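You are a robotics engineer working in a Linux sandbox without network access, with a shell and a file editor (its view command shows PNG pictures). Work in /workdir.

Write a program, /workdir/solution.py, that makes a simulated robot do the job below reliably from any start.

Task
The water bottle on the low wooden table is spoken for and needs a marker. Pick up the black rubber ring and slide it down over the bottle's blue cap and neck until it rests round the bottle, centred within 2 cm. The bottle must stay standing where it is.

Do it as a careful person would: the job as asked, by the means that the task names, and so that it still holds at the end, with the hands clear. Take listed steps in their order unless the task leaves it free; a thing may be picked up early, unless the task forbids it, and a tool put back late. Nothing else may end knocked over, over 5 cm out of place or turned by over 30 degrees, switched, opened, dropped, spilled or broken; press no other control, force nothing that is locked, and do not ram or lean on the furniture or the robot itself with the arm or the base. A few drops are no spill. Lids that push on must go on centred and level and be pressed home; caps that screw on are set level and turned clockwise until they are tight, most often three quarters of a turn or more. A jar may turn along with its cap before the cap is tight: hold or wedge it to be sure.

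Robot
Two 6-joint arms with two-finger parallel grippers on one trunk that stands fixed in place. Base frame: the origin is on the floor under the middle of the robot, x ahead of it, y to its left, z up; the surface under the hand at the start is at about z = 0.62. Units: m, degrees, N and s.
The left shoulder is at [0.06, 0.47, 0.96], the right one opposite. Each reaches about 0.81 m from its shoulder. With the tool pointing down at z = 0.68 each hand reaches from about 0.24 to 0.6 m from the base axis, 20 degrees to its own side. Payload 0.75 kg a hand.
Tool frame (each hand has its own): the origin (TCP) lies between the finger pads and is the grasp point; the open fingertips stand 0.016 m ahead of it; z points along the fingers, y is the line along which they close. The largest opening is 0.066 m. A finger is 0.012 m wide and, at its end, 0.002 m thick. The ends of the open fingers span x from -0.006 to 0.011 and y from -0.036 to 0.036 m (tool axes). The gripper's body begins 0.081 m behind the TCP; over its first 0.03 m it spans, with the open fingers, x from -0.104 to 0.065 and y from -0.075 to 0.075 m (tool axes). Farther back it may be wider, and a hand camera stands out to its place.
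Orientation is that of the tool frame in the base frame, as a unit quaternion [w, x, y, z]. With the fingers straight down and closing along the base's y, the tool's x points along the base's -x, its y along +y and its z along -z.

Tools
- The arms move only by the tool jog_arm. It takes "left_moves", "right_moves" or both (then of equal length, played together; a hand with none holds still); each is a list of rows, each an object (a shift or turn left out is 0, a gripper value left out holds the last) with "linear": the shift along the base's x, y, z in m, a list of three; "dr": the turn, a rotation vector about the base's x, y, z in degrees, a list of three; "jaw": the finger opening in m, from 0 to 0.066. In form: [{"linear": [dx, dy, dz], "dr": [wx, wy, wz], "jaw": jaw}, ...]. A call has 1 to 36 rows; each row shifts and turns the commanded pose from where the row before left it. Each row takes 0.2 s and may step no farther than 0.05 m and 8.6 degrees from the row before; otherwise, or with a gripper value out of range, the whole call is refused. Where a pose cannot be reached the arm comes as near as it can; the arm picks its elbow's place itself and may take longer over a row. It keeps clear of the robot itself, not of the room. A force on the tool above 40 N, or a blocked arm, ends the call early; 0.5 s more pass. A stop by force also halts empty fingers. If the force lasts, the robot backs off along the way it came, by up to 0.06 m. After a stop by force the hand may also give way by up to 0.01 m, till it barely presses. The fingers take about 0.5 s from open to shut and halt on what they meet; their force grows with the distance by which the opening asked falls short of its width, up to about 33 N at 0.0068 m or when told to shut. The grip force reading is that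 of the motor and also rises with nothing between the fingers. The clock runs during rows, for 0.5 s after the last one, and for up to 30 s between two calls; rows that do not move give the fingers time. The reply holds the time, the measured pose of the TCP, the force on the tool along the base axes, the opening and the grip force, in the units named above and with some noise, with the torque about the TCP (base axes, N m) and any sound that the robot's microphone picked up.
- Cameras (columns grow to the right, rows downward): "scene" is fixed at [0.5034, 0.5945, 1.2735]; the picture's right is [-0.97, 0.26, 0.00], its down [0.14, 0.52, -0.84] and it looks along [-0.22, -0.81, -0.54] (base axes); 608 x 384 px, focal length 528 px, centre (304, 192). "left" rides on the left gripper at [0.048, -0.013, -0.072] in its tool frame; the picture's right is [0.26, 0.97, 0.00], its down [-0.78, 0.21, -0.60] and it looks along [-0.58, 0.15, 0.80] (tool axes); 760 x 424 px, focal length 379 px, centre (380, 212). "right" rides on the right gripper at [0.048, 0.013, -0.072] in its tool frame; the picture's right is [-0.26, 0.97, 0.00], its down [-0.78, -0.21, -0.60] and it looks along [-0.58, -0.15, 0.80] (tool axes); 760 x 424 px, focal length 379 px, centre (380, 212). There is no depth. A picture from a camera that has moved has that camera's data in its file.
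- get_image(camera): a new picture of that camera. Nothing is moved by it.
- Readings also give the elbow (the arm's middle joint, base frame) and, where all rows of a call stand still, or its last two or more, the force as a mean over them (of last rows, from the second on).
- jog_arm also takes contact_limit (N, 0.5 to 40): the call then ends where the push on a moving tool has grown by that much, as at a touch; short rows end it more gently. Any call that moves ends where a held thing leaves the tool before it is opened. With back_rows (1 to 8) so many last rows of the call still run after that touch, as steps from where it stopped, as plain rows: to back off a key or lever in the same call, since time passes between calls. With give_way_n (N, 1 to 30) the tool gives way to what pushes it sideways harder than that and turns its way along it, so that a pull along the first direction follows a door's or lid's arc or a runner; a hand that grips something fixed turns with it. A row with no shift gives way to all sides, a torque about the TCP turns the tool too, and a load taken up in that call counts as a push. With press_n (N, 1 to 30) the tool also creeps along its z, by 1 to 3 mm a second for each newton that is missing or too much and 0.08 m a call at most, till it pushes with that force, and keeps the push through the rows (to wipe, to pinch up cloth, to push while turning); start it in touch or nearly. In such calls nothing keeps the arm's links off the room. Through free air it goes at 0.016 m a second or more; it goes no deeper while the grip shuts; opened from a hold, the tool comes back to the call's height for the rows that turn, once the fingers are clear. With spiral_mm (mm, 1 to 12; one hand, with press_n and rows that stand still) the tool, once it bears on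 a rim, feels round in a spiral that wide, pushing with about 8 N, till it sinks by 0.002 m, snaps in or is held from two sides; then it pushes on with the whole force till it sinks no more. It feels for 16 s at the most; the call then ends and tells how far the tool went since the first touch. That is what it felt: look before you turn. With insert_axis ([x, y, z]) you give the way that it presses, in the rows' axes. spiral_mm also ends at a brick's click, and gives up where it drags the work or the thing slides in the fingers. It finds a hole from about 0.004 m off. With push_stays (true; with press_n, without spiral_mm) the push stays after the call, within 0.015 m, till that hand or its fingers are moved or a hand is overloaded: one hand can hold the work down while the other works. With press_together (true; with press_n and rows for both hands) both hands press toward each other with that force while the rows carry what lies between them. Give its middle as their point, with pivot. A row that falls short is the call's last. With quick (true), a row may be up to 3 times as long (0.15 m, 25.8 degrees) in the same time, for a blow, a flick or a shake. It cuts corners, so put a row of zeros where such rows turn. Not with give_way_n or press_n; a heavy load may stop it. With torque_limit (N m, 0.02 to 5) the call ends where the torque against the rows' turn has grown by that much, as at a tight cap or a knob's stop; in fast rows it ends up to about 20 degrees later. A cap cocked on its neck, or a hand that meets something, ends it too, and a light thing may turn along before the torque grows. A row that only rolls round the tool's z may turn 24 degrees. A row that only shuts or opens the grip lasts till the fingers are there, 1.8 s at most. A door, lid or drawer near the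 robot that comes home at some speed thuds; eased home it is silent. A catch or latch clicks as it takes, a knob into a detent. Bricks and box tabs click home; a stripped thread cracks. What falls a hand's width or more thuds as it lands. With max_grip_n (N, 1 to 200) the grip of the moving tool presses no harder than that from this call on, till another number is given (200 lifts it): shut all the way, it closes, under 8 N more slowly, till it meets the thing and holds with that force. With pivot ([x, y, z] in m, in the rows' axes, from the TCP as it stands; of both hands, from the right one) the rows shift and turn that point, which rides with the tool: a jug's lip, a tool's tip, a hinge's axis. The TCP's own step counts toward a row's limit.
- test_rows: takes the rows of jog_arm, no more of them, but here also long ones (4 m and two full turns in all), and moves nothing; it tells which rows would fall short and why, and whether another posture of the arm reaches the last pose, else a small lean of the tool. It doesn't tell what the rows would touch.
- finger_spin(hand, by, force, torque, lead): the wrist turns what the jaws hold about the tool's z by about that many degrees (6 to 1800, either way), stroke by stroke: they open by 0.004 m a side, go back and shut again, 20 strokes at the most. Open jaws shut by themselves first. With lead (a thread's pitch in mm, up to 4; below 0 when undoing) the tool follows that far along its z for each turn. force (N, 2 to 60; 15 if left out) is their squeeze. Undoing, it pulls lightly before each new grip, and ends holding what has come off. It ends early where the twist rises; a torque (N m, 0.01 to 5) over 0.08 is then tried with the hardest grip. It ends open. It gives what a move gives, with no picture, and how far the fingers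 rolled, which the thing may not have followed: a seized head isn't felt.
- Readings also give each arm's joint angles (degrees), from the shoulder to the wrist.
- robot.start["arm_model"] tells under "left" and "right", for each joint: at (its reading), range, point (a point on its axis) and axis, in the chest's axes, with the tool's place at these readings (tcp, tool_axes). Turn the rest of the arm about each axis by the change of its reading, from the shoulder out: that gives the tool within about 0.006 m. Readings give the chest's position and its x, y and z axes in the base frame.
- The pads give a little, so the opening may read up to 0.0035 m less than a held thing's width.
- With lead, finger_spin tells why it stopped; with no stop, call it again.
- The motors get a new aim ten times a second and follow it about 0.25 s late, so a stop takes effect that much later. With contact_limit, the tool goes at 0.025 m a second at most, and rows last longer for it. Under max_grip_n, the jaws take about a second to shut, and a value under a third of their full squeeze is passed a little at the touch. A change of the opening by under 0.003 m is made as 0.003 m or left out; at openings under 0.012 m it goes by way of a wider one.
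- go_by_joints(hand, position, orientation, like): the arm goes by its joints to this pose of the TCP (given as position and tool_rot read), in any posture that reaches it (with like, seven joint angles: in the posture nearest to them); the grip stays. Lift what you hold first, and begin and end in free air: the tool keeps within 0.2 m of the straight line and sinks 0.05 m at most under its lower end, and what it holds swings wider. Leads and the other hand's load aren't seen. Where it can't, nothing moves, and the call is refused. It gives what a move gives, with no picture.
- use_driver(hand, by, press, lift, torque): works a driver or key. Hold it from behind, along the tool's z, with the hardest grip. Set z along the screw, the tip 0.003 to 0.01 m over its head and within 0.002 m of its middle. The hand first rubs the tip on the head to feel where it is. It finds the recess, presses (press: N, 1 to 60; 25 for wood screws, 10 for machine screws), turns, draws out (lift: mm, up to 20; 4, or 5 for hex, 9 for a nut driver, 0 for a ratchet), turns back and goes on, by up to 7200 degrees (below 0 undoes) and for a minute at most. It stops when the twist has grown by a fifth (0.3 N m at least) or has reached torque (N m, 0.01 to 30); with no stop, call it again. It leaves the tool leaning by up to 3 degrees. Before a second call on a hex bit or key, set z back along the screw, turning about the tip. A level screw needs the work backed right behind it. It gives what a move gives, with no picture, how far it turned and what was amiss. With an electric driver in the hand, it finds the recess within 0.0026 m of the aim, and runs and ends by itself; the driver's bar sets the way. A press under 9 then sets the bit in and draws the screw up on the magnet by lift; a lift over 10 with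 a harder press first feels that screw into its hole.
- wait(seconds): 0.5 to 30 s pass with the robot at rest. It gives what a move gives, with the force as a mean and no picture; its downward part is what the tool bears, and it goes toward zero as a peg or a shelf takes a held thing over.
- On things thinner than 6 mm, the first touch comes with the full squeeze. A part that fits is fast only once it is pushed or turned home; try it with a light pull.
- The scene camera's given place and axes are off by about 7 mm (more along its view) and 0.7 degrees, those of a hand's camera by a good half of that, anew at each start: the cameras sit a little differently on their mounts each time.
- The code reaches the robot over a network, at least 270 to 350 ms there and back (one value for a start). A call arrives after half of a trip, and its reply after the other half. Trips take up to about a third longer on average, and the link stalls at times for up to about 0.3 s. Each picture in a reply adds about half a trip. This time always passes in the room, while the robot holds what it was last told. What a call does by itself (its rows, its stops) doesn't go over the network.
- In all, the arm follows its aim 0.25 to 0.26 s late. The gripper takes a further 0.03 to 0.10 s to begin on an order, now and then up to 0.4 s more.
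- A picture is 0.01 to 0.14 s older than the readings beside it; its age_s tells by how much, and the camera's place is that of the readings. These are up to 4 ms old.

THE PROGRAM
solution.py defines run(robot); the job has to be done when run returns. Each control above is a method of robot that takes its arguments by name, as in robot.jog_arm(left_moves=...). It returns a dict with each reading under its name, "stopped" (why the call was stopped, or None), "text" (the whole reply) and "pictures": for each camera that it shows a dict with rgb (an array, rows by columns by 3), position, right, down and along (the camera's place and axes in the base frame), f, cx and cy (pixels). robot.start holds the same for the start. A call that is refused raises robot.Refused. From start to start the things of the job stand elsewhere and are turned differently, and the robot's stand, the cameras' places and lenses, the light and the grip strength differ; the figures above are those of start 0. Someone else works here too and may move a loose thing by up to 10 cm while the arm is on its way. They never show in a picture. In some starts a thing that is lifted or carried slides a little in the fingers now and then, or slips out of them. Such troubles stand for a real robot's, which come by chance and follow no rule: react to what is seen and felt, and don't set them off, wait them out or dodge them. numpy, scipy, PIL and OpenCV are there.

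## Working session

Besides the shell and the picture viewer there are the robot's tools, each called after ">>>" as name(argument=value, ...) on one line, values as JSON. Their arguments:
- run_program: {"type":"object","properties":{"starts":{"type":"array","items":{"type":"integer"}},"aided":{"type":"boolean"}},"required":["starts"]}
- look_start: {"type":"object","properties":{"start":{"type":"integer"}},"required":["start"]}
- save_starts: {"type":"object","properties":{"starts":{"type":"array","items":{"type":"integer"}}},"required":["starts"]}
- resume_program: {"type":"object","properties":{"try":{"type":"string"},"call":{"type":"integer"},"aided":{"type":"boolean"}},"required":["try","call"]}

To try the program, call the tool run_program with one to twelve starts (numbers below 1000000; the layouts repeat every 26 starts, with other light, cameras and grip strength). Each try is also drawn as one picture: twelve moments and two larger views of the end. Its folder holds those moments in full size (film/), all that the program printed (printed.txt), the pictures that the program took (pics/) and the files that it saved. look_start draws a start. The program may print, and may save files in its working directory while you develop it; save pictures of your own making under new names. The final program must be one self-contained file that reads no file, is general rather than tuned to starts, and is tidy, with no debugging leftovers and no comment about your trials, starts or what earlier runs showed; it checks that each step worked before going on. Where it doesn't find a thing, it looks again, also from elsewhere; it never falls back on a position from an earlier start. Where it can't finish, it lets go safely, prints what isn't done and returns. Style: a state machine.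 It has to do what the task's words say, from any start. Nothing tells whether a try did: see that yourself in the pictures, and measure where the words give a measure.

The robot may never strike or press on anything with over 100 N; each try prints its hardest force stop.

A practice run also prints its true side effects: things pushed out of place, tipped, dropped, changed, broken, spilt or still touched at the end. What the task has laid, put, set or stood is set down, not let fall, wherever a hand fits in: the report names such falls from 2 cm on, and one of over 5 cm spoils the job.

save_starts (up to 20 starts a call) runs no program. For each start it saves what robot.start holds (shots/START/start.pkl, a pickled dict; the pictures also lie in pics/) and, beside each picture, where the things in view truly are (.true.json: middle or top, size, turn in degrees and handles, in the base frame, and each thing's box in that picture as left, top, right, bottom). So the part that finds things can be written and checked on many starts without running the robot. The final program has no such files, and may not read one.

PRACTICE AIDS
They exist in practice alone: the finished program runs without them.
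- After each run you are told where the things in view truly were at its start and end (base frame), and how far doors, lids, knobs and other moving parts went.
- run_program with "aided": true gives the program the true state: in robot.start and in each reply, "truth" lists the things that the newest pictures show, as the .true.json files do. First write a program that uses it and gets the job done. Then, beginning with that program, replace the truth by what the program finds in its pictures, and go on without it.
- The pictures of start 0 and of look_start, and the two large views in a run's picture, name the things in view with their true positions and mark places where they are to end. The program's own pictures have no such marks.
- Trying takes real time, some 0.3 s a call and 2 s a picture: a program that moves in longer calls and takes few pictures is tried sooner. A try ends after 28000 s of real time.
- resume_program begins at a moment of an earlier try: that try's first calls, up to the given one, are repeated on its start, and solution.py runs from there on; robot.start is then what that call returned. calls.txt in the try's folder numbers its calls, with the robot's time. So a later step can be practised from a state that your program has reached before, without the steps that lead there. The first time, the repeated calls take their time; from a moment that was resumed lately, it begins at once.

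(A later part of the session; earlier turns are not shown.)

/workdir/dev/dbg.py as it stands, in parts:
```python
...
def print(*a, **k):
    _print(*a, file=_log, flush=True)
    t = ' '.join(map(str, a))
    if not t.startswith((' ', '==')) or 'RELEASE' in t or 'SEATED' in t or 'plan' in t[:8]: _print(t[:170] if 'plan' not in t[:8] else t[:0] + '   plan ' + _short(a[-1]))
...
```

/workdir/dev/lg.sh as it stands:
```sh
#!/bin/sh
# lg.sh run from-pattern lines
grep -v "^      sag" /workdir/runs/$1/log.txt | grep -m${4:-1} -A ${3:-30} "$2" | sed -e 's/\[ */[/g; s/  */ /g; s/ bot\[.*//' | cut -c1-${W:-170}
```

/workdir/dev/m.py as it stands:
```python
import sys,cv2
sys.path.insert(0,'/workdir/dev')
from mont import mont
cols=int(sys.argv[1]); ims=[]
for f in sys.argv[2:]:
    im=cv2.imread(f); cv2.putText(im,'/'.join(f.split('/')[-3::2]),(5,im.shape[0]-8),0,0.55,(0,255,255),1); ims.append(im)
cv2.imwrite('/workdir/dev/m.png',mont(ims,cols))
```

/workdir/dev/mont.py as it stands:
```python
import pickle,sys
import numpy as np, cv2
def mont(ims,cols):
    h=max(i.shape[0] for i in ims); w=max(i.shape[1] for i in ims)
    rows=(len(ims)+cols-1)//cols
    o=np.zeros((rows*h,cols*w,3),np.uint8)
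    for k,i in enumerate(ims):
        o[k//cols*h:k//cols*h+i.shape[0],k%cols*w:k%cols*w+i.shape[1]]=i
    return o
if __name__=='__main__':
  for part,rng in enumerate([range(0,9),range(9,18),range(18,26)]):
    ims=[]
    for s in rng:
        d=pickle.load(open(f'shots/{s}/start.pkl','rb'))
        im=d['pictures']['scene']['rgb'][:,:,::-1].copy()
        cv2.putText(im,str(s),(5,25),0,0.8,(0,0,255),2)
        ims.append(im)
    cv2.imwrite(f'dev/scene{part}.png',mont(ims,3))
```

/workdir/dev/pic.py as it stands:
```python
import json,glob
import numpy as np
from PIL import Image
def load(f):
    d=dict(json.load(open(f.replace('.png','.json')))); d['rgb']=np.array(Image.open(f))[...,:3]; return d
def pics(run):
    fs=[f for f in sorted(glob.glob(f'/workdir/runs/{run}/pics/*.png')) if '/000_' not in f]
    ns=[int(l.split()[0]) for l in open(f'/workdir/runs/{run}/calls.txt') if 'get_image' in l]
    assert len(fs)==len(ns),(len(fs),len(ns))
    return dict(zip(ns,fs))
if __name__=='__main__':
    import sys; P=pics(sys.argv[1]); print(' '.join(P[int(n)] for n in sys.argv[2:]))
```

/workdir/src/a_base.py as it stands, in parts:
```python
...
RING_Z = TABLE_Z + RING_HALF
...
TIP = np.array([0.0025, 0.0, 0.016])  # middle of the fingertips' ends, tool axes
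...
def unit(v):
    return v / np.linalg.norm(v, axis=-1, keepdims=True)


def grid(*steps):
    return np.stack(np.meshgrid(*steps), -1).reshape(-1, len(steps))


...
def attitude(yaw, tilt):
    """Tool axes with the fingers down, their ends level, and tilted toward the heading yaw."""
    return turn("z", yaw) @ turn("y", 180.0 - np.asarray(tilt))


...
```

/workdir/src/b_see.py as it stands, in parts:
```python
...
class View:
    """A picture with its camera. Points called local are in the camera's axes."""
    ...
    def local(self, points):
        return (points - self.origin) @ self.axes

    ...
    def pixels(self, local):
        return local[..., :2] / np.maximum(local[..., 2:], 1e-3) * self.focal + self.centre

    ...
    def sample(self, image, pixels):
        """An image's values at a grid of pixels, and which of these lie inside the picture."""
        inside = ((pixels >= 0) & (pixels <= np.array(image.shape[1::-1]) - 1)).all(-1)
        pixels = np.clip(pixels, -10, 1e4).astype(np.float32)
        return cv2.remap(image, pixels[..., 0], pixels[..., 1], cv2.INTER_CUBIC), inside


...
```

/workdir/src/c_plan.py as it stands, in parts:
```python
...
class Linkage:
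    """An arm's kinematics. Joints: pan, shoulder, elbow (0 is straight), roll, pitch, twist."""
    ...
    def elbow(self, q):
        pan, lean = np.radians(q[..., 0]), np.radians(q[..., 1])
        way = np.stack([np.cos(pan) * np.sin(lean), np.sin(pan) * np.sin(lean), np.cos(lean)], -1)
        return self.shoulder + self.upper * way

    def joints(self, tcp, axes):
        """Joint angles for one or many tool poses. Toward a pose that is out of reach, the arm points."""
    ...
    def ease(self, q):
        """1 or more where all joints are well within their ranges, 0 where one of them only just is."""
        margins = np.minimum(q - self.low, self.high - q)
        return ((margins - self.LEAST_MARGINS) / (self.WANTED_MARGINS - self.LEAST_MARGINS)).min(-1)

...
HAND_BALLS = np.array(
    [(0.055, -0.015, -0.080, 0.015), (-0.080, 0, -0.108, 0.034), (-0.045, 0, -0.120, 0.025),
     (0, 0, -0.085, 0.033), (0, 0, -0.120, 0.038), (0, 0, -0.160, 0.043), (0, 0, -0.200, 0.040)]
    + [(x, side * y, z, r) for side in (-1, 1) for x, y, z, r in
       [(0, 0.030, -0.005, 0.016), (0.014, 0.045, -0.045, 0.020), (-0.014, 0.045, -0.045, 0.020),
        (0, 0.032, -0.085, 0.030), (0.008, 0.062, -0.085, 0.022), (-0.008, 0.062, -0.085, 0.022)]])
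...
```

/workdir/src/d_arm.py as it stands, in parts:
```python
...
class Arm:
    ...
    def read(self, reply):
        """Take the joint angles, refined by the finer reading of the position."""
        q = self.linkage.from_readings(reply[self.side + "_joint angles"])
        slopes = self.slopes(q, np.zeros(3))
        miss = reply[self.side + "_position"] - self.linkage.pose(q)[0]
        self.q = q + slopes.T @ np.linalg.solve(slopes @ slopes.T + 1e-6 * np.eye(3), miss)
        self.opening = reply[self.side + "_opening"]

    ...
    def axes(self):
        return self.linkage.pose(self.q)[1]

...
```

```bash
cd /workdir; W=200 sh dev/lg.sh 029_start3 "== carry" 80 1
```

```text
== carry #70 t=117.0 ring[0.312, 0.025, 0.901] t0
 mv #72 l n16 to [443.43 145.5 902.47] err [-0.91 -0.52 1.9 ] dq [0.01 -1.01 1.37 -0.32 -1.5 0.23] load [-0.48 -0.24 -0.73 1.42 -0.32 -1.16] F [-12.2, 9.8, -2.1] e1.56 op 25.4
 ring #73 [-4.73 -17.64 97.7 ] base [436.4 143.21 902.78] n [-3.1 -1.29] sh 0.278 q 0.88 ring[0.44, 0.142, 0.905] t1
 CAP #73 [-13.87 -47.22 152.39] base [443.14 128.31 842.1 ] n [-0.87 0.25] sh 0.080 q 0.51 ring[0.44, 0.142, 0.905] t1
== lower #73 t=122.3 ring[0.44, 0.142, 0.905] t1
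 mv #74 l n4 to [441.67 136.78 885.05] err [0.33 0.36 -0.58] dq [-0.03 0.08 -0.04 0.21 0.02 -0.44] load [-0.46 -0.32 -0.7 1.21 -0.21 -0.72] F [-10.2, 8.1, 0.3] e1.52 op 25.4
 ring #75 [-4.72 -17.63 97.69] base [434.98 134.12 886.07] n [-0.09 -0.41] sh 0.278 q 0.86 ring[0.439, 0.133, 0.888] t3
 CAP #75 [-4.12 -37.29 137.71] base [442.24 128.25 842.46] n [-0.19 -0.15] sh 0.069 q 0.34 ring[0.439, 0.133, 0.888] t3
 mv #76 l n4 to [446.96 132.11 869.95] err [-0.65 0.98 0.21] dq [-0.02 -0.21 0.33 0.15 -0.07 -0.1 ] load [-0.44 -0.11 -1.03 1.06 -0.14 -0.72] F [-15.2, 12.6, -0.1] e1.48 op 25.4
 ring #77 [-4.72 -17.59 97.47] base [440.11 129.75 870.78] n [-0.02 -0.45] sh 0.278 q 0.88 ring[0.444, 0.128, 0.872] t3
 CAP #77 [-3.16 -32.88 120.9 ] base [442.09 128.45 842.86] n [0.36 0.14] sh 0.066 q 0.51 ring[0.444, 0.128, 0.872] t3
 mv #78 l n3 to [451.95 127.75 859.85] err [-0.27 -0.09 -0.42] dq [0.08 0.17 -0.22 -0.28 0.28 -0.21] load [-0.52 -0.28 -0.81 1.34 -0.32 -0.64] F [-15.9, 12.7, 0.8] e1.40 op 25.4
 ring #79 [-4.7 -17.6 97.48] base [445.21 125.26 860.98] n [0.35 0.06] sh 0.278 q 0.83 ring[0.449, 0.124, 0.862] t4
 CAP #79 [-1.67 -31.48 109.01] base [442.4 128.42 843.17] n [-0.11 -0.34] sh 0.057 q 0.57 ring[0.449, 0.124, 0.862] t4
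== sight #79 t=129.6 ring[0.449, 0.124, 0.862] t4
 mv #80 l n5 to [433.36 144.04 856.95] err [1.13 -0.88 0.62] dq [-0.03 0.11 -0.33 0.1 0.04 -0.13] load [-0.51 -0.39 -0.48 1.32 -0.36 -0.54] F [16.8, -14.0, -1.1] e1.83 op 25.4
 ring #81 [-4.71 -17.63 97.56] base [426.46 141.54 858.17] n [0.22 0.43] sh 0.278 q 0.87 ring[0.431, 0.14, 0.86] t4
 CAP #81 [-9.47 -11.91 122.19] base [441.68 127.66 842.77] n [0. -0.] sh 0.052 q 0.43 ring[0.431, 0.14, 0.86] t4
 mv #82 l n5 to [452.09 126.01 855.25] err [-1.54 0.06 -0.57] dq [-0.18 -0.3 0.66 0.2 -0.47 0.52] load [-0.33 -0.09 -1.14 1.14 0.11 -0.84] F [-17.0, 14.9, -1.0] e1.40 op 25.4
 ring #83 [-4.7 -17.59 97.51] base [444.95 123.48 856.17] n [0.22 0.32] sh 0.278 q 0.81 ring[0.449, 0.122, 0.858] t4
 CAP #83 [-0.4 -29.14 104.67] base [442.17 128.46 843.11] n [0. -0.] sh 0.076 q 0.53 ring[0.449, 0.122, 0.858] t4
 sighted [442.07 128.29 847.34]
== centre #83 t=135.5 ring[0.449, 0.122, 0.858] t4
 mv #84 l n1 to [452.03 127.85 853.96] err [1.42 -1.08 1.66] dq [0. 0.02 -0.37 0.02 0.01 0. ] load [-0.33 -0.11 -0.77 1.13 0.1 -0.84] F [9.4, -8.4, 1.8] e1.41 op 25.4
 mv #85 l n1 to [450. 131.16 851.07] err [-0.42 1.53 -0.31] dq [0.11 -0.12 0.28 -0.02 0.03 0. ] load [-0.44 0.01 -1.05 1.15 0.07 -0.84] F [3.4, -3.9, 5.3] e1.44 op 25.4
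 ring #86 [-4.69 -17.59 97.61] base [442.99 128.38 852. ] n [0.91 -0.27] sh 0.278 q 0.72 ring[0.447, 0.127, 0.853] t4
 mv #87 l n1 to [449.77 131.48 850.88] err [-0.12 0.84 -0.49] dq [0.06 0.02 0.06 0. 0.09 -0.1 ] load [-0.5 -0.01 -1.05 1.14 -0.02 -0.74] F [-8.7, 7.8, -2.5] e1.44 op 25.4
 ring #88 [-4.69 -17.59 97.68] base [442.85 128.62 851.87] n [0.97 -0.35] sh 0.278 q 0.71 ring[0.447, 0.127, 0.853] t4
 mv #89 l n1 to [449.99 130.67 851.58] err [0.17 -0.08 0.23] dq [-0. 0.03 -0.1 0.02 0.08 0.2 ] load [-0.5 -0.05 -0.95 1.13 -0.11 -0.94] F [-9.7, 9.6, -3.5] e1.44 op 25.4
 ring #90 [-4.67 -17.58 97.51] base [443.1 128.14 852.57] n [0.91 -0.28] sh 0.278 q 0.69 ring[0.447, 0.127, 0.854] t4
 mv #91 l n1 to [448.93 130.12 849.09] err [-0.83 -0.23 -2.27] dq [-0.08 0.24 0.02 -0.01 -0.01 -0.1 ] load [-0.42 -0.28 -0.93 1.14 -0.1 -0.84] F [-13.2, 11.4, -0.1] e1.43 op 25.4
 ring #92 [-4.65 -17.59 97.61] base [442.17 127.71 850.26] n [1.14 -0.46] sh 0.278 q 0.66 ring[0.446, 0.126, 0.852] t4
 mv #93 l n1 to [448.8 130.11 848.69] err [-0.38 -0.12 -0.53] dq [-0. 0.05 0.02 -0.09 0.01 0.1 ] load [-0.42 -0.34 -0.92 1.23 -0.11 -0.94] F [-3.8, 2.8, -1.9] e1.43 op 25.4
 ring #94 [-4.65 -17.6 97.6 ] base [442. 127.82 849.99] n [1.2 -0.49] sh 0.278 q 0.64 ring[0.446, 0.126, 0.851] t4
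 mv #95 l n1 to [448.8 130.11 848.69] err [-0.38 -0.06 -0.25] dq [-0.03 0. 0.05 0. 0. 0. ] load [-0.39 -0.34 -0.92 1.23 -0.11 -0.94] F [-3.6, 2.4, -1.7] e1.43 op 25.4
 ring #96 [-4.66 -17.59 97.55] base [441.98 127.82 850.04] n [1.19 -0.5 ] sh 0.278 q 0.66 ring[0.446, 0.126, 0.851] t4
 mv #97 l n1 to [448.8 130.11 848.69] err [-0.41 -0.05 -0.27] dq [-0.03 0. 0.05 0. 0. 0. ] load [-0.36 -0.34 -0.92 1.23 -0.11 -0.94] F [-4.0, 2.4, -2.4] e1.43 op 25.4
 ring #98 [-4.67 -17.6 97.62] base [442.01 127.79 849.98] n [1.17 -0.5 ] sh 0.278 q 0.65 ring[0.446, 0.126, 0.851] t4
 mv #99 l n1 to [449.91 131.2 848.89] err [0.73 1.03 -0.03] dq [0.14 -0.01 0.03 -0.01 -0. 0.1 ] load [-0.5 -0.32 -0.91 1.24 -0.11 -1.04] F [3.7, -2.7, -1.2] e1.43 op 25.4
 ring #100 [-4.68 -17.61 97.82] base [443.02 128.81 849.83] n [1.15 -0.45] sh 0.278 q 0.66 ring[0.447, 0.127, 0.851] t4
 mv #101 l n1 to [449.41 130.6 848.9 ] err [-0.15 0.03 -0.12] dq [-0.01 -0.01 0.05 0.01 -0.02 -0.1 ] load [-0.49 -0.31 -0.93 1.23 -0.09 -0.94] F [0.5, 1.3, -1.4] e1.43 op 25.4
 ring #102 [-4.68 -17.61 97.68] base [442.42 128.32 849.93] n [1.17 -0.42] sh 0.278 q 0.64 ring[0.446, 0.127, 0.852] t4
== seat_ring #102 t=153.6 ring[0.446, 0.127, 0.852] t4
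 mv #103 l n1 to [449.95 129.87 847.99] err [0.83 -0.98 1.42] dq [-0.02 -0.16 0.01 -0.01 -0.29 0. ] load [-0.47 -0.15 -0.93 1.24 0.21 -0.94] F [-7.0, 5.2, 2.0] e1.43 op 25.4
 mv #104 l n1 to [449.52 130.19 847.59] err [-0.2 0.13 0.98] dq [-0. -0.11 -0. -0. 0.12 -0.1 ] load [-0.46 -0.04 -0.93 1.24 0.09 -0.84] F [-6.8, 5.3, 2.5] e1.43 op 25.4
 mv #105 l n1 to [449.52 130.2 847.59] err [0.14 -0.12 1. ] dq [0. -0.11 0. 0. 0. 0.1 ] load [-0.46 0.07 -0.93 1.24 0.09 -0.94] F [-1.1, 2.0, 4.9] e1.43 op 25.4
 mv #106 l n1 to [449.92 130.19 847.59] err [0.53 -0.11 1. ] dq [0.02 -0.09 -0.04 0.01 -0.04 -0. ] load [-0.49 0.16 -0.89 1.23 0.13 -0.94] F [-0.3, 0.3, 6.7] e1.43 op 25.6
 mv #107 l n1 to [449.89 130.12 847.59] err [0.15 -0.22 0.99] dq [-0.01 0.05 -0.29 -0. 0.33 0. ] load [-0.48 0.11 -0.6 1.23 -0.2 -0.94] F [-15.3, 13.5, 3.2] e1.42 op 25.6
 mv #108 l n1 to [449.89 130.12 847.6 ] err [0.14 -0.12 1.02] dq [-0. -0.12 0.02 0. -0.02 0. ] load [-0.48 0.23 -0.62 1.23 -0.18 -0.94] F [-3.7, 2.8, 7.8] e1.42 op 25.6
 mv #110 l n1 to [450.18 129.44 851.88] err [-1.24 0.61 -6.55] dq [-0.03 0.71 0.01 -0.01 0.05 -0.1 ] load [-0.45 -0.48 -0.64 1.24 -0.23 -0.84] F [12.0, -10.5, -3.6] e1.42 op 25.4
== sight #110 t=164.1 ring[0.447, 0.126, 0.855] t4
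 mv #111 l n4 to [433.32 144.42 858.47] err [0.76 -0.31 2.16] dq [0. -0.12 -0.23 0.07 0.17 -0.11] load [-0.46 -0.36 -0.41 1.23 -0.4 -0.94] F [10.7, -9.7, -3.0] e1.78 op 25.4
 ring #112 [-4.72 -17.53 97.39] base [426.27 141.92 859.76] n [0.65 -0.14] sh 0.278 q 0.82 ring[0.43, 0.14, 0.861] t3
 CAP #112 [-9.29 -11.9 123.02] base [441.77 127.94 843.22] n [-0. 0.] sh 0.073 q 0.42 ring[0.43, 0.14, 0.861] t3
 mv #113 l n5 to [452.21 126.65 854.47] err [-1.76 0.66 -1.73] dq [-0.11 -0.3 0.89 0.1 -0.63 -0.09] load [-0.35 -0.06 -1.3 1.12 0.23 -0.64] F [-17.0, 15.2, -1.6] e1.35 op 25.4
 ring #114 [-4.68 -17.5 97.33] base [445.32 124.29 856.01] n [0.76 -0.25] sh 0.278 q 0.81 ring[0.449, 0.123, 0.857] t3
 CAP #114 [-1.15 -28.55 104.58] base [442.46 128.52 843.32] n [0. -0.] sh 0.069 q 0.54 ring[0.449, 0.123, 0.857] t3
 sighted [442.33 128.41 847.6 ]
== centre #114 t=168.9 ring[0.449, 0.123, 0.857] t3
 mv #115 l n1 to [452.1 127.69 853.97] err [1.41 -1.39 2.21] dq [-0.05 -0.04 -0.38 0.08 -0.01 0.1 ] load [-0.3 -0.02 -0.92 1.04 0.24 -0.74] F [8.7, -8.0, 1.5] e1.36 op 25.4
 mv #116 l n1 to [449.72 130.74 850.91] err [-0.69 1.18 -0.15] dq [0.05 -0.07 0.16 -0. 0.18 -0. ] load [-0.35 0.05 -1.08 1.04 0.06 -0.74] F [3.8, -2.8, 5.4] e1.39 op 25.4
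 ring #117 [-4.68 -17.5 97.5 ] base [442.88 128.3 851.97] n [1.42 -0.94] sh 0.278 q 0.69 ring[0.447, 0.127, 0.853] t4
 mv #118 l n1 to [449.68 130.73 850.51] err [-0.15 0.37 -0.75] dq [0.05 0.1 -0.03 -0.09 0.1 0. ] load [-0.38 -0.05 -1.05 1.13 -0.04 -0.74] F [-8.1, 8.2, -2.7] e1.38 op 25.4
 ring #119 [-4.68 -17.52 97.55] base [442.88 128.25 851.56] n [1.48 -0.99] sh 0.278 q 0.68 ring[0.447, 0.127, 0.853] t4
 mv #120 l n1 to [449.68 130.73 850.51] err [-0.1 0.29 -0.26] dq [0.02 0. 0.05 0. 0. 0. ] load [-0.38 -0.05 -1.05 1.13 -0.04 -0.74] F [2.2, -1.9, -0.4] e1.38 op 25.4
 ring #121 [-4.66 -17.49 97.46] base [442.76 128.28 851.64] n [1.49 -0.99] sh 0.278 q 0.69 ring[0.447, 0.127, 0.853] t4
 mv #122 l n1 to [449.68 130.73 850.51] err [-0.2 0.33 -0.36] dq [0.01 0. 0.07 0. 0. 0. ] load [-0.38 -0.05 -1.13 1.13 -0.04 -0.74] F [-9.5, 7.3, -3.8] e1.38 op 25.4
 ring #123 [-4.66 -17.5 97.51] base [442.88 128.26 851.59] n [1.48 -1.01] sh 0.278 q 0.68 ring[0.447, 0.127, 0.853] t4
 mv #124 l n1 to [449.68 130.73 850.51] err [-0.1 0.31 -0.27] dq [0.02 0. 0.06 0. 0. 0. ] load [-0.38 -0.05 -1.13 1.13 -0.04 -0.74] F [1.8, -1.1, 0.0] e1.38 op 25.4
 ring #125 [-4.68 -17.5 97.52] base [442.78 128.25 851.59] n [1.48 -1.01] sh 0.278 q 0.68 ring[0.447, 0.127, 0.853] t4
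 mv #126 l n1 to [450.95 129.67 852. ] err [1.02 -0.7 1.17] dq [0.01 0. -0.24 -0. -0.01 0. ] load [-0.38 -0.06 -0.88 1.13 -0.03 -0.74] F [-11.4, 9.8, -3.8] e1.37 op 25.4
 ring #127 [-4.66 -17.48 97.2 ] base [443.87 127.13 853.49] n [1.28 -0.81] sh 0.278 q 0.71 ring[0.448, 0.126, 0.855] t4
 mv #128 l n1 to [449.82 130.5 850.4 ] err [-0.55 0.34 -0.7 ] dq [-0.01 -0.05 0.24 -0. -0.13 0. ] load [-0.37 -0.03 -1.12 1.13 0.1 -0.74] F [9.8, -7.8, 1.7] e1.39 op 25.4
 ring #129 [-4.65 -17.5 97.44] base [443.08 128.03 851.46] n [1.4 -0.93] sh 0.278 q 0.68 ring[0.447, 0.127, 0.853] t4
== seat_ring #129 t=183.1 ring[0.447, 0.127, 0.853] t4
 mv #130 l n1 to [449.56 130.89 847.82] err [0.3 -0.11 1. ] dq [-0.02 -0.08 -0.06 0.09 0.04 0. ] load [-0.35 0.05 -1.06 1.04 0.06 -0.74] F [-11.3, 8.2, 0.6] e1.38 op 25.6
 mv #131 l n1 to [449.56 130.89 847.72] err [0.14 -0.12 0.89] dq [-0. -0.1 0. 0. -0. 0. ] load [-0.35 0.14 -1.06 1.04 0.07 -0.74] F [-6.5, 6.0, 4.0] e1.38 op 25.6
 RELEASE miss [0.49 0.01 1.18] seatings 2 q [-39.9 50.93 56.44 -2.7 74.08 1.5 ]
== release #132 t=186.3 ring[0.447, 0.127, 0.85] t4
 jaw (0.029599999999999998,) 0.0296 0.5 ring[0.446, 0.126, 0.85] t0
 jaw (0.0327,) 0.0323 0.0 ring[0.445, 0.125, 0.847] t22
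```

```bash
cd /workdir; python3 dev/m.py 2 $(python3 dev/pic.py 029_start4 29 31) $(python3 dev/pic.py 029_start7 29 31) $(python3 dev/pic.py 029_start3 81 83); W=200 sh dev/lg.sh 029_start10 "== set_down" 50 1; grep -n get_image runs/029_start10/calls.txt | tail -14
```

```text
== set_down #24 t=37.2 ring[0.422, -0.132, 0.905] t1
 mv #25 r n12 to [369.86 -41.36 898.94] err [0.02 -1.73 -1.06] dq [-0.16 0.08 0.04 0.12 0.34 0.1 ] load [0.57 -0.56 -0.81 -1.3 -0.35 0.76] F [-12.7, -17.2, -3.0] e1.53 op 25.3
 mv #27 r n6 to [369.44 -36.97 802.94] err [-0.58 2.57 2.92] dq [0.27 -0.07 -0.49 -0.19 0.36 -0.07] load [0.29 -0.49 -0.32 -1.11 -0.7 0.94] F [3.3, 3.1, 6.8] e1.84 op 25.3
 mv #29 r n8 to [367.39 -44.07 675.34] err [-2.48 -4.53 -2.49] dq [-0.18 -0.36 1.44 0.53 -0.89 -0.54] load [0.48 -0.14 -1.76 -1.7 0.18 1.78] F [-10.3, -12.6, 7.4] e1.90 op 25.3
 step [4.61 32.07 -27.84]
 mv #31 r n6 to [371.9 -13.05 646.93] err [-0.11 -0.97 -0.57] dq [0.01 0.05 0. -0.24 0.16 -0.3 ] load [0.47 -0.18 -1.76 -1.38 0.02 1.89] F [-12.1, -17.3, 8.0] e1.36 op 25.3
 step [0.1 1.05 -15.43]
 mv #32 r n3 to [371.4 -11.67 631.25] err [-0.53 0.31 -0.25] dq [-0.02 0.07 -0.08 0.33 0.09 -0.03] load [0.5 -0.25 -1.68 -1.8 -0.07 1.79] F [-11.8, -15.7, 9.8] e0.94 op 25.3
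 step [0.6 -0.33 -6.75]
 mv #33 r n1 to [371.91 -12.04 625.44] err [0.76 0.87 0.94] dq [0.06 -0.03 -0.16 -0.3 0.01 0.4 ] load [0.44 -0.22 -1.52 -1.51 -0.08 1.39] F [-5.0, -7.1, 6.1] e0.66 op 25.3
 step [0.09 0.04 -2.94]
 mv #34 r n1 to [372.03 -11.56 623.54] err [0.33 0.78 1.04] dq [-0.01 -0.23 0.32 0.2 -0.49 -0.1 ] load [0.45 0.01 -1.84 -1.7 0.41 1.49] F [-3.8, -4.8, 6.5] e0.60 op 25.3
 step [-0.03 -0.44 -1.04]
 mv #35 r n1 to [371.53 -12.2 621.45] err [-0.38 -0.16 -1.05] dq [0.05 0.1 0.03 -0.09 -0.12 0. ] load [0.42 -0.09 -1.82 -1.61 0.53 1.49] F [-0.7, -1.4, 5.4] e0.53 op 25.3
 jaw (0.05,) 0.0502 0.1 ring[0.371, -0.008, 0.623] t0
 mv #38 r n8 to [370.92 -37.48 676.43] err [1.03 2.08 -1.4 ] dq [-0.01 0.61 -1.02 0.14 0.55 0.16] load [0.44 -0.72 -0.81 -1.79 -0.1 1.33] F [11.2, 15.9, -10.8] e1.79 op 50.2
 mv #39 r n13 to [370.63 -40.96 898.93] err [0.62 -1.23 -1.06] dq [0.06 0.18 -0.16 -0.57 0.34 0.2 ] load [0.37 -0.9 -0.65 -1.14 -0.43 0.95] F [-0.7, -0.9, -9.5] e1.53 op 50.2
== survey #39 t=64.9 ring[0.371, -0.008, 0.623] t0
 mv #41 r n23 to [312.8 -443.36 1010.81] err [2.09 -3.31 10.91] dq [-0.33 -1.64 -0.69 -0.6 -0.13 0.23] load [0.71 0.74 0.08 -0.46 -0.3 0.67] F [4.8, 1.6, -6.0] e1.70 op 50.2
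 mv #43 l n20 to [354.14 20.96 963.32] err [-5.47 0.65 -16.5 ] dq [-0.29 0.94 1.25 -0.6 -0.42 0.2 ] load [-0.48 -0.53 -0.25 1.49 -0.42 -1.21] F [-9.4, 15.4, -3.0] e2.26 op 65.9
 mv #45 l n20 to [310.89 442.24 1008.44] err [0.5 2.2 8.49] dq [0.19 -1.1 -0.69 0.41 0.44 -0.52] load [-0.67 0.54 0.5 0.93 -0.86 -0.81] F [0.0, -1.4, -9.9] e1.62 op 65.9
 mv #46 r n20 to [353.79 -19.36 963.51] err [-5.76 0.95 -16.31] dq [0.38 1.21 0.75 0.65 -0.07 0.04] load [0.32 -0.47 -0.68 -1.04 -0.15 0.82] F [-8.7, -14.8, -2.9] e2.10 op 50.2
 mv #48 r n20 to [312.16 -441.97 1006.16] err [1.89 -1.91 6.2 ] dq [-0.16 -0.46 -0.8 -0.42 0.38 0.33] load [0.48 -0.01 0.17 -0.49 -0.53 0.62] F [-8.7, -0.2, -5.1] e1.70 op 50.2
 mv #49 l n16 to [356.91 219.58 971.49] err [-2.72 -0.44 -8.4 ] dq [0.16 0.73 0.58 -1.38 -0.19 1.5 ] load [-0.83 -0.19 -0.03 2.32 -0.67 -2.61] F [-7.8, 6.8, -2.2] e1.48 op 65.9
 mv #51 l n17 to [312.38 443.71 1001.58] err [2.19 3.41 1.61] dq [-0.25 -0.04 -0.27 1.38 -0.19 -1.72] load [-0.58 -0.15 0.23 0.8 -0.49 -0.76] F [-10.9, -0.3, -8.3] e1.60 op 65.9
 mv #52 r n16 to [356.96 -221.02 974.02] err [-2.82 -0.97 -5.9 ] dq [-0.05 0.21 0.73 0.58 -0.21 -0.57] load [0.53 -0.21 -0.51 -1.07 -0.32 1.49] F [-7.9, -9.7, -2.1] e1.58 op 50.2
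 mv #54 r n16 to [312.69 -441.54 1002.57] err [2.49 -1.51 2.6 ] dq [-0.16 -0.08 -0.44 -0.33 -0.13 0.53] load [0.69 -0.13 -0.07 -0.6 -0.2 0.81] F [-11.0, -0.8, -7.8] e1.69 op 50.2
 mv #55 l n17 to [456.87 117.61 972.29] err [-2.81 -2.44 -7.61] dq [-0.17 0.75 0.05 -0.82 0.22 0.6 ] load [-0.41 -0.9 0.18 1.52 -0.71 -1.51] F [-10.9, 11.3, -2.3] e2.33 op 65.9
 mv #57 l n17 to [312.62 441.95 1009.91] err [2. 1.9 9.99] dq [-0. -1.4 -0.71 0.62 -0.07 -1.02] load [-0.4 0.5 0.83 0.76 -0.64 -0.61] F [13.5, -3.6, 4.0] e1.63 op 65.9
 mv #58 r n17 to [455.7 -118.51 972.7 ] err [-4.01 1.55 -7.21] dq [0.28 0.41 0.5 0.46 0.03 -0.04] load [0.41 -0.54 -0.57 -0.97 -0.23 1.01] F [-12.1, -12.6, -2.6] e2.21 op 50.2
 mv #60 r n17 to [312.68 -441.96 1009.44] err [2.2 -2.01 9.51] dq [-0.35 -1.04 -0.95 -0.21 0.29 0.53] load [0.76 0.5 0.38 -0.62 -0.52 0.62] F [8.0, 1.6, 0.9] e1.71 op 50.2
 mv #61 l n9 to [397.99 418.31 973.97] err [-1.64 -1.55 -5.91] dq [0.18 0.76 0.11 -1.2 0.44 1.1 ] load [-0.58 -0.26 0.72 2.02 -1.08 -1.94] F [1.1, 1.2, 9.5] e1.13 op 65.9
 mv #63 l n10 to [309.69 444.59 997.39] err [-0.39 4.29 -2.6 ] dq [0.01 -0.19 0.67 1.22 -0.63 -1.02] load [-0.59 -0.08 0.05 0.77 -0.46 -0.76] F [-10.2, 0.7, -8.3] e1.56 op 65.9
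 mv #64 r n9 to [399.59 -418.07 974.6 ] err [-0.13 1.84 -5.3 ] dq [-0.03 0.86 -0.01 0.81 0.1 -1.15] load [0.79 -0.37 0.39 -1.34 -0.61 1.92] F [1.6, -1.8, 8.6] e1.23 op 50.2
The ring is nowhere to be seen on the table.
== give_up #65 t=140.3
Not done: the ring is not on the bottle.
 mv #66 r n10 to [310.3 -442.56 999.6 ] err [0.3 -2.39 -0.4 ] dq [-0.02 0.09 0.02 -0.67 0.02 0.73] load [0.81 -0.46 0.38 -0.7 -0.64 1.04] F [-10.2, -0.2, -7.1] e1.66 op 50.2
end 66 144.0
26:26 41.6 s get_image
28:28 44.4 s get_image
30:30 47.6 s get_image
37:37 58.2 s get_image
40:40 65.3 s get_image
42:42 71.5 s get_image
44:44 77.1 s get_image
47:47 87.9 s get_image
50:50 97.8 s get_image
53:53 107.1 s get_image
56:56 116.7 s get_image
59:59 126.3 s get_image
62:62 134.2 s get_image
65:65 140.7 s get_image
```

View /workdir/dev/m.png

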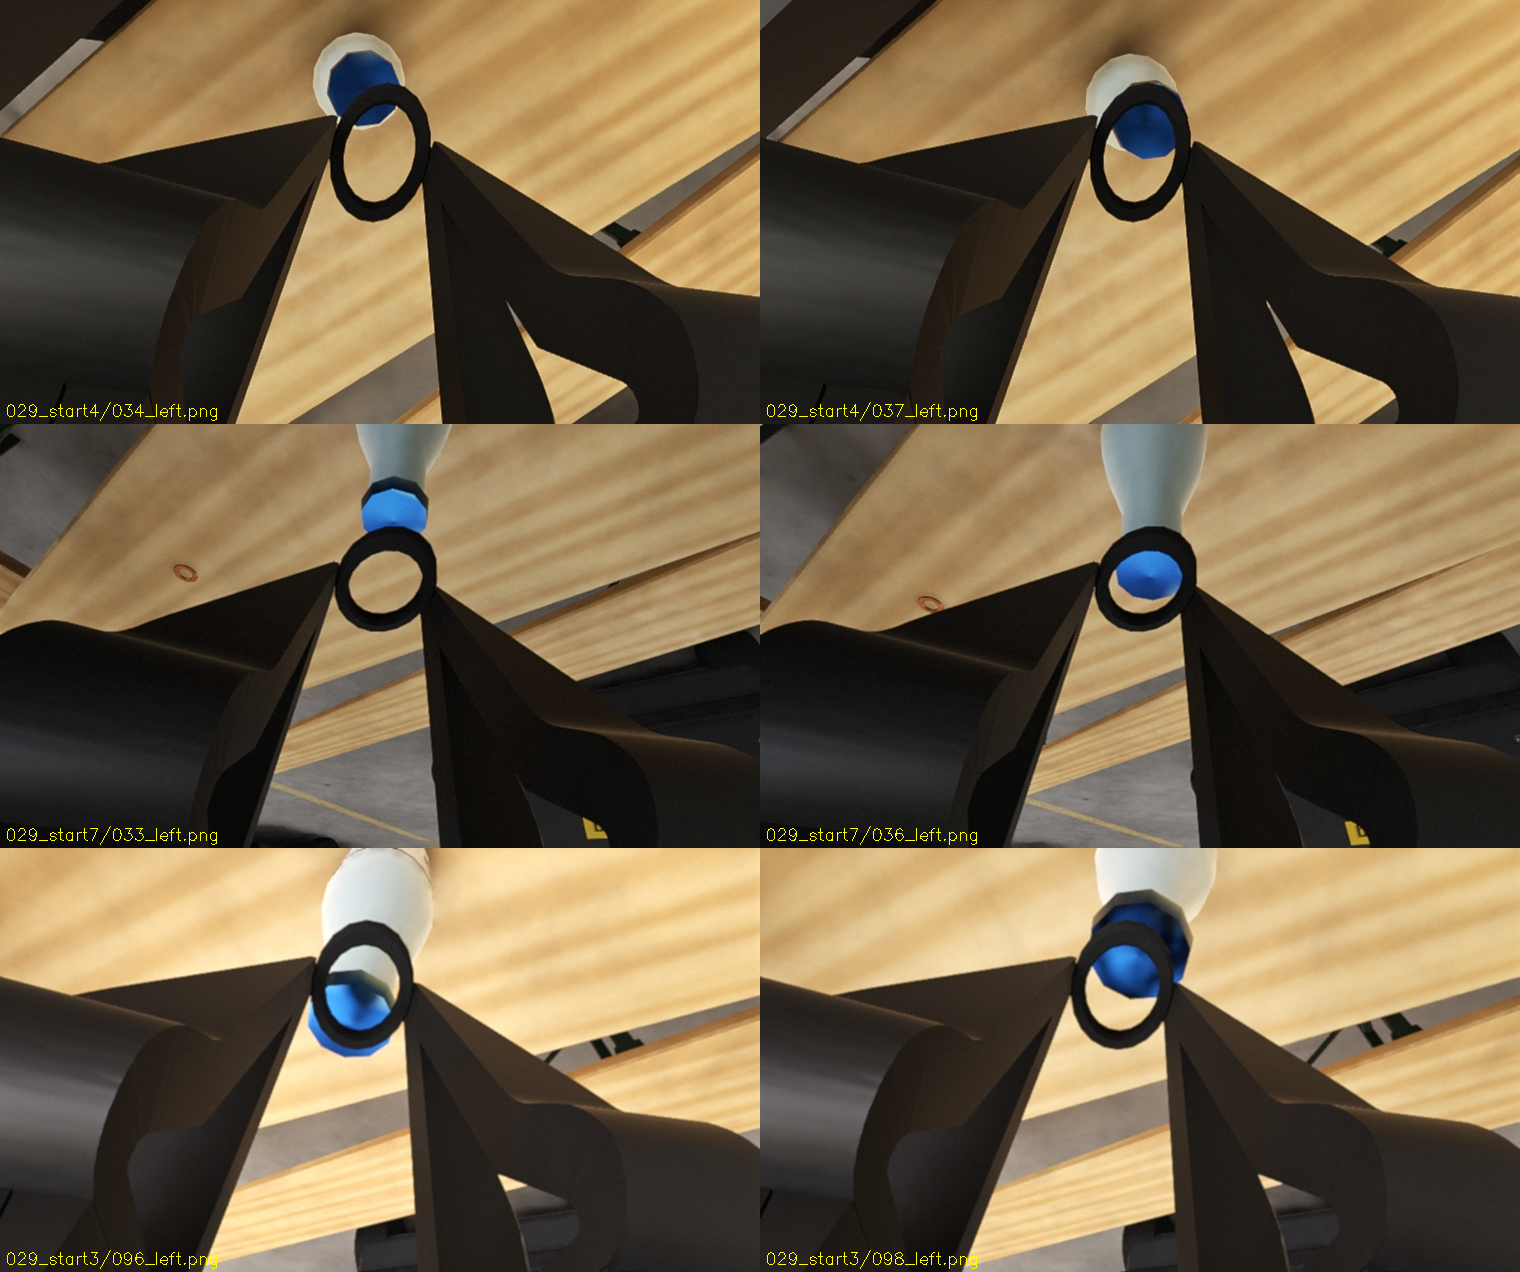

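```bash
cd /workdir; grep -B3 "Setback in sight" runs/029_start7/log.txt | sed -e 's/\[ */[/g; s/  */ /g; s/ bot\[.*//' | cut -c1-150;  python3 dev/m.py 2 $(python3 dev/pic.py 029_start10 37 40 42 44 47 56)
```

```text
 mv #60 l n5 to [300.06 200.21 865.75] err [1.69 -2.66 5.7 ] dq [0.08 -0.56 -0.5 -0.51 0.27 0.73] load [-0.29 0.49 -0.4 0.81 -0.21 -1.03] F [9.1, -10.
 ring #61 [1.3 -13.35 100.49] base [300.05 201. 866.64] n [-0.61 0.38] sh 0.274 q 0.75 ring[0.299, 0.207, 0.866] t2
 CAP #61 [1.03 -13.61 131.75] base [320.28 186.79 847.51] n [-0. 0.] sh 0.280 q 0.12 ring[0.299, 0.207, 0.866] t2
Setback in sight: the cap is not where it was
--
 mv #130 l n5 to [300.91 201.87 864.48] err [2.38 -1.15 4.5 ] dq [0.21 -0.64 -0.01 -0.05 -0.45 0.51] load [-0.17 0.62 -0.71 0.56 0.25 -1.01] F [8.3, -
 ring #131 [1.3 -13.33 100.24] base [300.96 202.66 865.42] n [-1.04 0.98] sh 0.274 q 0.86 ring[0.3, 0.208, 0.864] t2
 CAP #131 [-0.81 -13.24 132.41] base [321.22 186.19 846.49] n [-0. 0.] sh 0.285 q 0.13 ring[0.3, 0.208, 0.864] t2
Setback in sight: the cap is not where it was
```

View /workdir/dev/m.png

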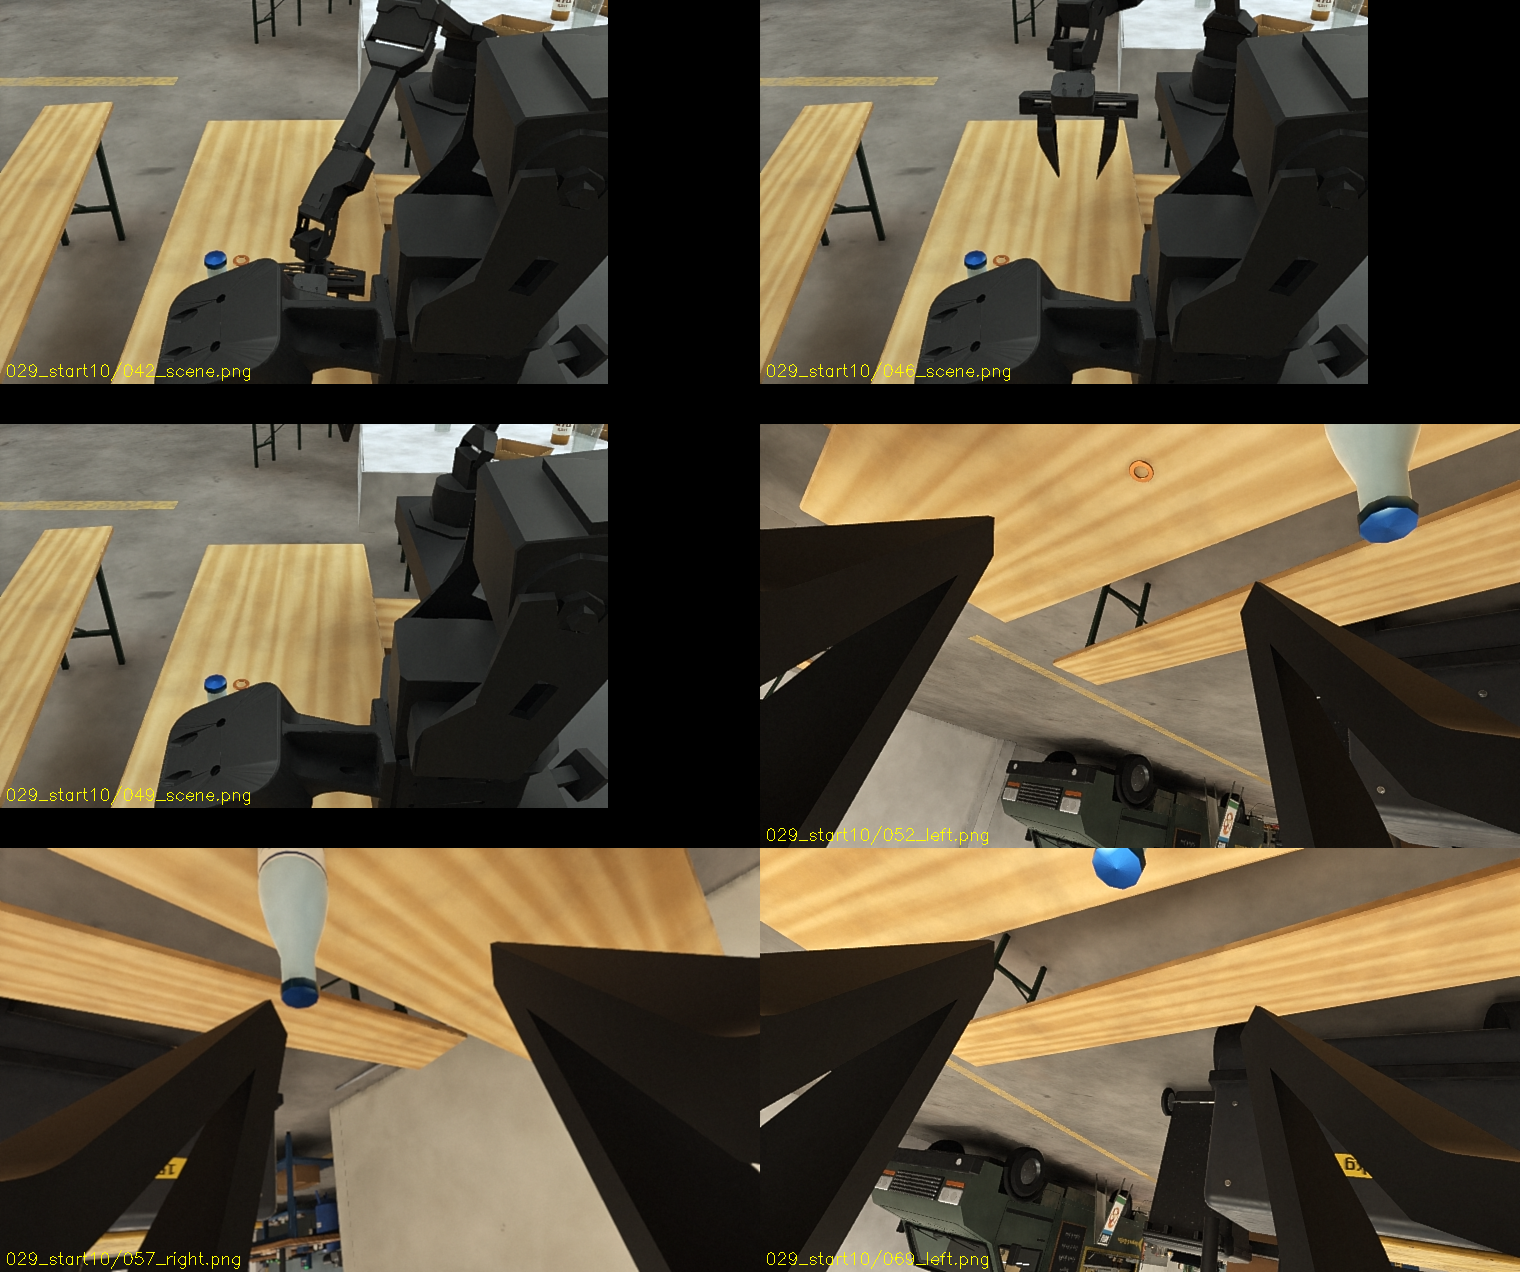

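```bash
cd /workdir; cat > dev/tpark.py <<'E'
import pickle,json,time
for f in 'a_base b_see c_plan'.split(): exec(open(f'src/{f}.py').read())
np.set_printoptions(precision=2,suppress=True,linewidth=220)
pts=grid(np.arange(.25,.58,.02),np.arange(-.3,.42,.02),[RING_Z])
def balls(l,tips,axes):
    tcp=tips-axes@TIP; q=l.joints(tcp,axes); wrist=tcp-l.hand*axes[:,2]; el=l.elbow(q)
    hand=tcp+(HAND_BALLS[:,:3]*[1,l.outward,1])@axes.T
    b=np.r_[hand,wrist+np.linspace(0,1,8)[:,None]*(el-wrist),el+np.linspace(0,1,8)[:,None]*(l.shoulder-el)]
    return b,np.r_[HAND_BALLS[:,3],[.04]*8,[.045]*8],l.ease(q),q
def blocked(cam,b,r):
    d=unit(pts-cam); t=(b-cam)@d.T
    dist=np.sqrt(np.maximum(((b-cam)**2).sum(1)[:,None]-t*t,0))
    return ((dist<r[:,None]+.012)&(t>0)).any(0)
cands=[((.31,.44,1.0),0),((.31,.44,.92),0),((.26,.62,.92),35),((.18,.70,.92),60),((.24,.56,.92),25),((.38,.25,.95),-35),((.12,.74,.92),77)]
for s in range(26):
    st=pickle.load(open(f'shots/{s}/start.pkl','rb')); v=View(st['pictures']['scene']); seen=v.sample(v.rgb,v.pixels(v.local(pts))[None])[1][0]
    o=f'{s:2d} {v.origin} seen {seen.mean():.2f} '
    for side in ('left','right'):
        l=Linkage(st,side); o+=' | '
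        for c,yaw in cands:
            b,r,e,q=balls(l,np.array(c)*[1,l.outward,1],attitude(yaw*l.outward,0)); o+=f'{blocked(v.origin,b,r)[seen].mean():.2f} '
            if s==0: print(side,c,e,q)
    print(o)
E
python3 dev/tpark.py
```

```text
left (0.31, 0.44, 1.0) 1.5916091088137407 [ -6.78  -7.92 106.98   0.    80.94  -6.78]
left (0.31, 0.44, 0.92) 1.0594726686850975 [ -6.78  -3.08 118.69   0.    64.38  -6.78]
left (0.26, 0.62, 0.92) 1.0450436267714374 [ 36.87  -3.41 119.01  -0.    64.41   1.87]
left (0.18, 0.7, 0.92) 1.1233099798267256 [ 62.44  -1.6  117.29  -0.    64.32   2.44]
left (0.24, 0.56, 0.92) 0.6677195072242419 [ 26.56 -13.34 127.31  -0.    66.03   1.56]
left (0.38, 0.25, 0.95) 2.5256139196487286 [-34.52  19.54  86.44  -0.    74.03   0.48]
left (0.12, 0.74, 0.92) 1.269750802326724 [ 77.49   1.62 114.07  -0.    64.32   0.49]
right (0.31, 0.44, 1.0) 1.5916563816650504 [  6.78  -7.9  106.98  -0.    80.91   6.78]
right (0.31, 0.44, 0.92) 1.0595002567038763 [  6.78  -3.04 118.69  -0.    64.35   6.78]
right (0.26, 0.62, 0.92) 1.0450706336305968 [-36.87  -3.38 119.01   0.    64.37  -1.87]
right (0.18, 0.7, 0.92) 1.1233401316611513 [-62.44  -1.57 117.29   0.    64.28  -2.44]
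right (0.24, 0.56, 0.92) 0.6677309294750603 [-26.56 -13.3  127.31   0.    65.99  -1.56]
right (0.38, 0.25, 0.95) 2.5257027508713703 [34.52 19.56 86.43  0.   74.01 -0.48]
right (0.12, 0.74, 0.92) 1.2697868053089503 [-77.49   1.65 114.06   0.    64.29  -0.49]
 0 [0.5  0.59 1.27] seen 0.58  | 0.00 0.04 0.00 0.00 0.00 0.26 0.00  | 0.00 0.00 0.00 0.00 0.00 0.00 0.00 
 1 [0.73 0.44 1.35] seen 0.61  | 0.00 0.00 0.00 0.00 0.00 0.00 0.00  | 0.00 0.00 0.00 0.00 0.00 0.00 0.00 
 2 [ 1.01 -0.63  1.46] seen 0.94  | 0.00 0.00 0.00 0.00 0.00 0.00 0.00  | 0.00 0.00 0.00 0.00 0.00 0.00 0.00 
 3 [0.67 0.23 1.48] seen 0.67  | 0.00 0.00 0.00 0.00 0.00 0.07 0.00  | 0.00 0.00 0.00 0.00 0.00 0.00 0.00 
 4 [0.84 0.07 1.24] seen 0.45  | 0.00 0.00 0.00 0.00 0.00 0.00 0.00  | 0.00 0.00 0.00 0.00 0.00 0.00 0.00 
 5 [ 0.67 -0.76  1.61] seen 0.98  | 0.00 0.00 0.00 0.00 0.00 0.00 0.00  | 0.00 0.01 0.00 0.00 0.00 0.14 0.00 
 6 [ 0.78 -0.09  1.37] seen 0.72  | 0.00 0.00 0.00 0.00 0.00 0.00 0.00  | 0.00 0.00 0.00 0.00 0.00 0.00 0.00 
 7 [0.73 0.6  1.29] seen 0.68  | 0.00 0.00 0.00 0.00 0.00 0.00 0.00  | 0.00 0.00 0.00 0.00 0.00 0.00 0.00 
 8 [ 1.27 -0.51  1.79] seen 1.00  | 0.00 0.00 0.00 0.00 0.00 0.00 0.00  | 0.00 0.00 0.00 0.00 0.00 0.00 0.00 
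 9 [-0.11 -0.58  1.6 ] seen 0.93  | 0.00 0.00 0.00 0.00 0.00 0.00 0.00  | 0.25 0.25 0.28 0.28 0.20 0.29 0.21 
10 [0.37 0.56 1.28] seen 0.53  | 0.95 0.21 0.00 0.00 0.00 0.64 0.00  | 0.00 0.00 0.00 0.00 0.00 0.00 0.00 
11 [ 0.74 -0.11  1.47] seen 0.67  | 0.00 0.00 0.00 0.00 0.00 0.00 0.00  | 0.00 0.00 0.00 0.00 0.00 0.00 0.00 
12 [0.72 0.48 1.38] seen 0.68  | 0.00 0.00 0.00 0.00 0.00 0.00 0.00  | 0.00 0.00 0.00 0.00 0.00 0.00 0.00 
13 [-0.09 -0.41  1.39] seen 0.93  | 0.00 0.00 0.00 0.00 0.00 0.00 0.00  | 0.00 0.00 0.00 0.00 0.07 0.01 0.00 
14 [ 0.88 -0.15  1.27] seen 0.63  | 0.00 0.00 0.00 0.00 0.00 0.00 0.00  | 0.00 0.00 0.00 0.00 0.00 0.00 0.00 
15 [ 0.8  -0.27  1.39] seen 0.93  | 0.00 0.00 0.00 0.00 0.00 0.00 0.00  | 0.00 0.00 0.00 0.00 0.00 0.00 0.00 
16 [ 0.66 -0.31  1.47] seen 0.94  | 0.00 0.00 0.00 0.00 0.00 0.00 0.00  | 0.00 0.00 0.00 0.00 0.00 0.06 0.00 
17 [ 0.61 -0.69  1.22] seen 0.92  | 0.00 0.00 0.00 0.00 0.00 0.00 0.00  | 0.00 0.00 0.00 0.00 0.00 0.00 0.00 
18 [ 1.18 -0.33  1.5 ] seen 0.98  | 0.00 0.00 0.00 0.00 0.00 0.00 0.00  | 0.00 0.00 0.00 0.00 0.00 0.00 0.00 
19 [ 0.6  -0.29  1.46] seen 0.79  | 0.00 0.00 0.00 0.00 0.00 0.00 0.00  | 0.00 0.00 0.00 0.00 0.00 0.14 0.00 
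20 [ 0.69 -0.33  1.37] seen 0.67  | 0.00 0.00 0.00 0.00 0.00 0.00 0.00  | 0.00 0.00 0.00 0.00 0.00 0.00 0.00 
21 [-0.08 -0.36  1.37] seen 0.90  | 0.00 0.00 0.00 0.00 0.00 0.00 0.00  | 0.00 0.00 0.00 0.00 0.00 0.00 0.00 
22 [ 0.72 -0.47  1.23] seen 0.65  | 0.00 0.00 0.00 0.00 0.00 0.00 0.00  | 0.00 0.00 0.00 0.00 0.00 0.00 0.00 
23 [0.63 0.6  1.35] seen 0.69  | 0.00 0.00 0.00 0.00 0.00 0.02 0.00  | 0.00 0.00 0.00 0.00 0.00 0.00 0.00 
24 [0.8  0.16 1.48] seen 0.71  | 0.00 0.00 0.00 0.00 0.00 0.00 0.00  | 0.00 0.00 0.00 0.00 0.00 0.00 0.00 
25 [0.7  0.54 1.39] seen 0.60  | 0.00 0.00 0.00 0.00 0.00 0.00 0.00  | 0.00 0.00 0.00 0.00 0.00 0.00 0.00 
```

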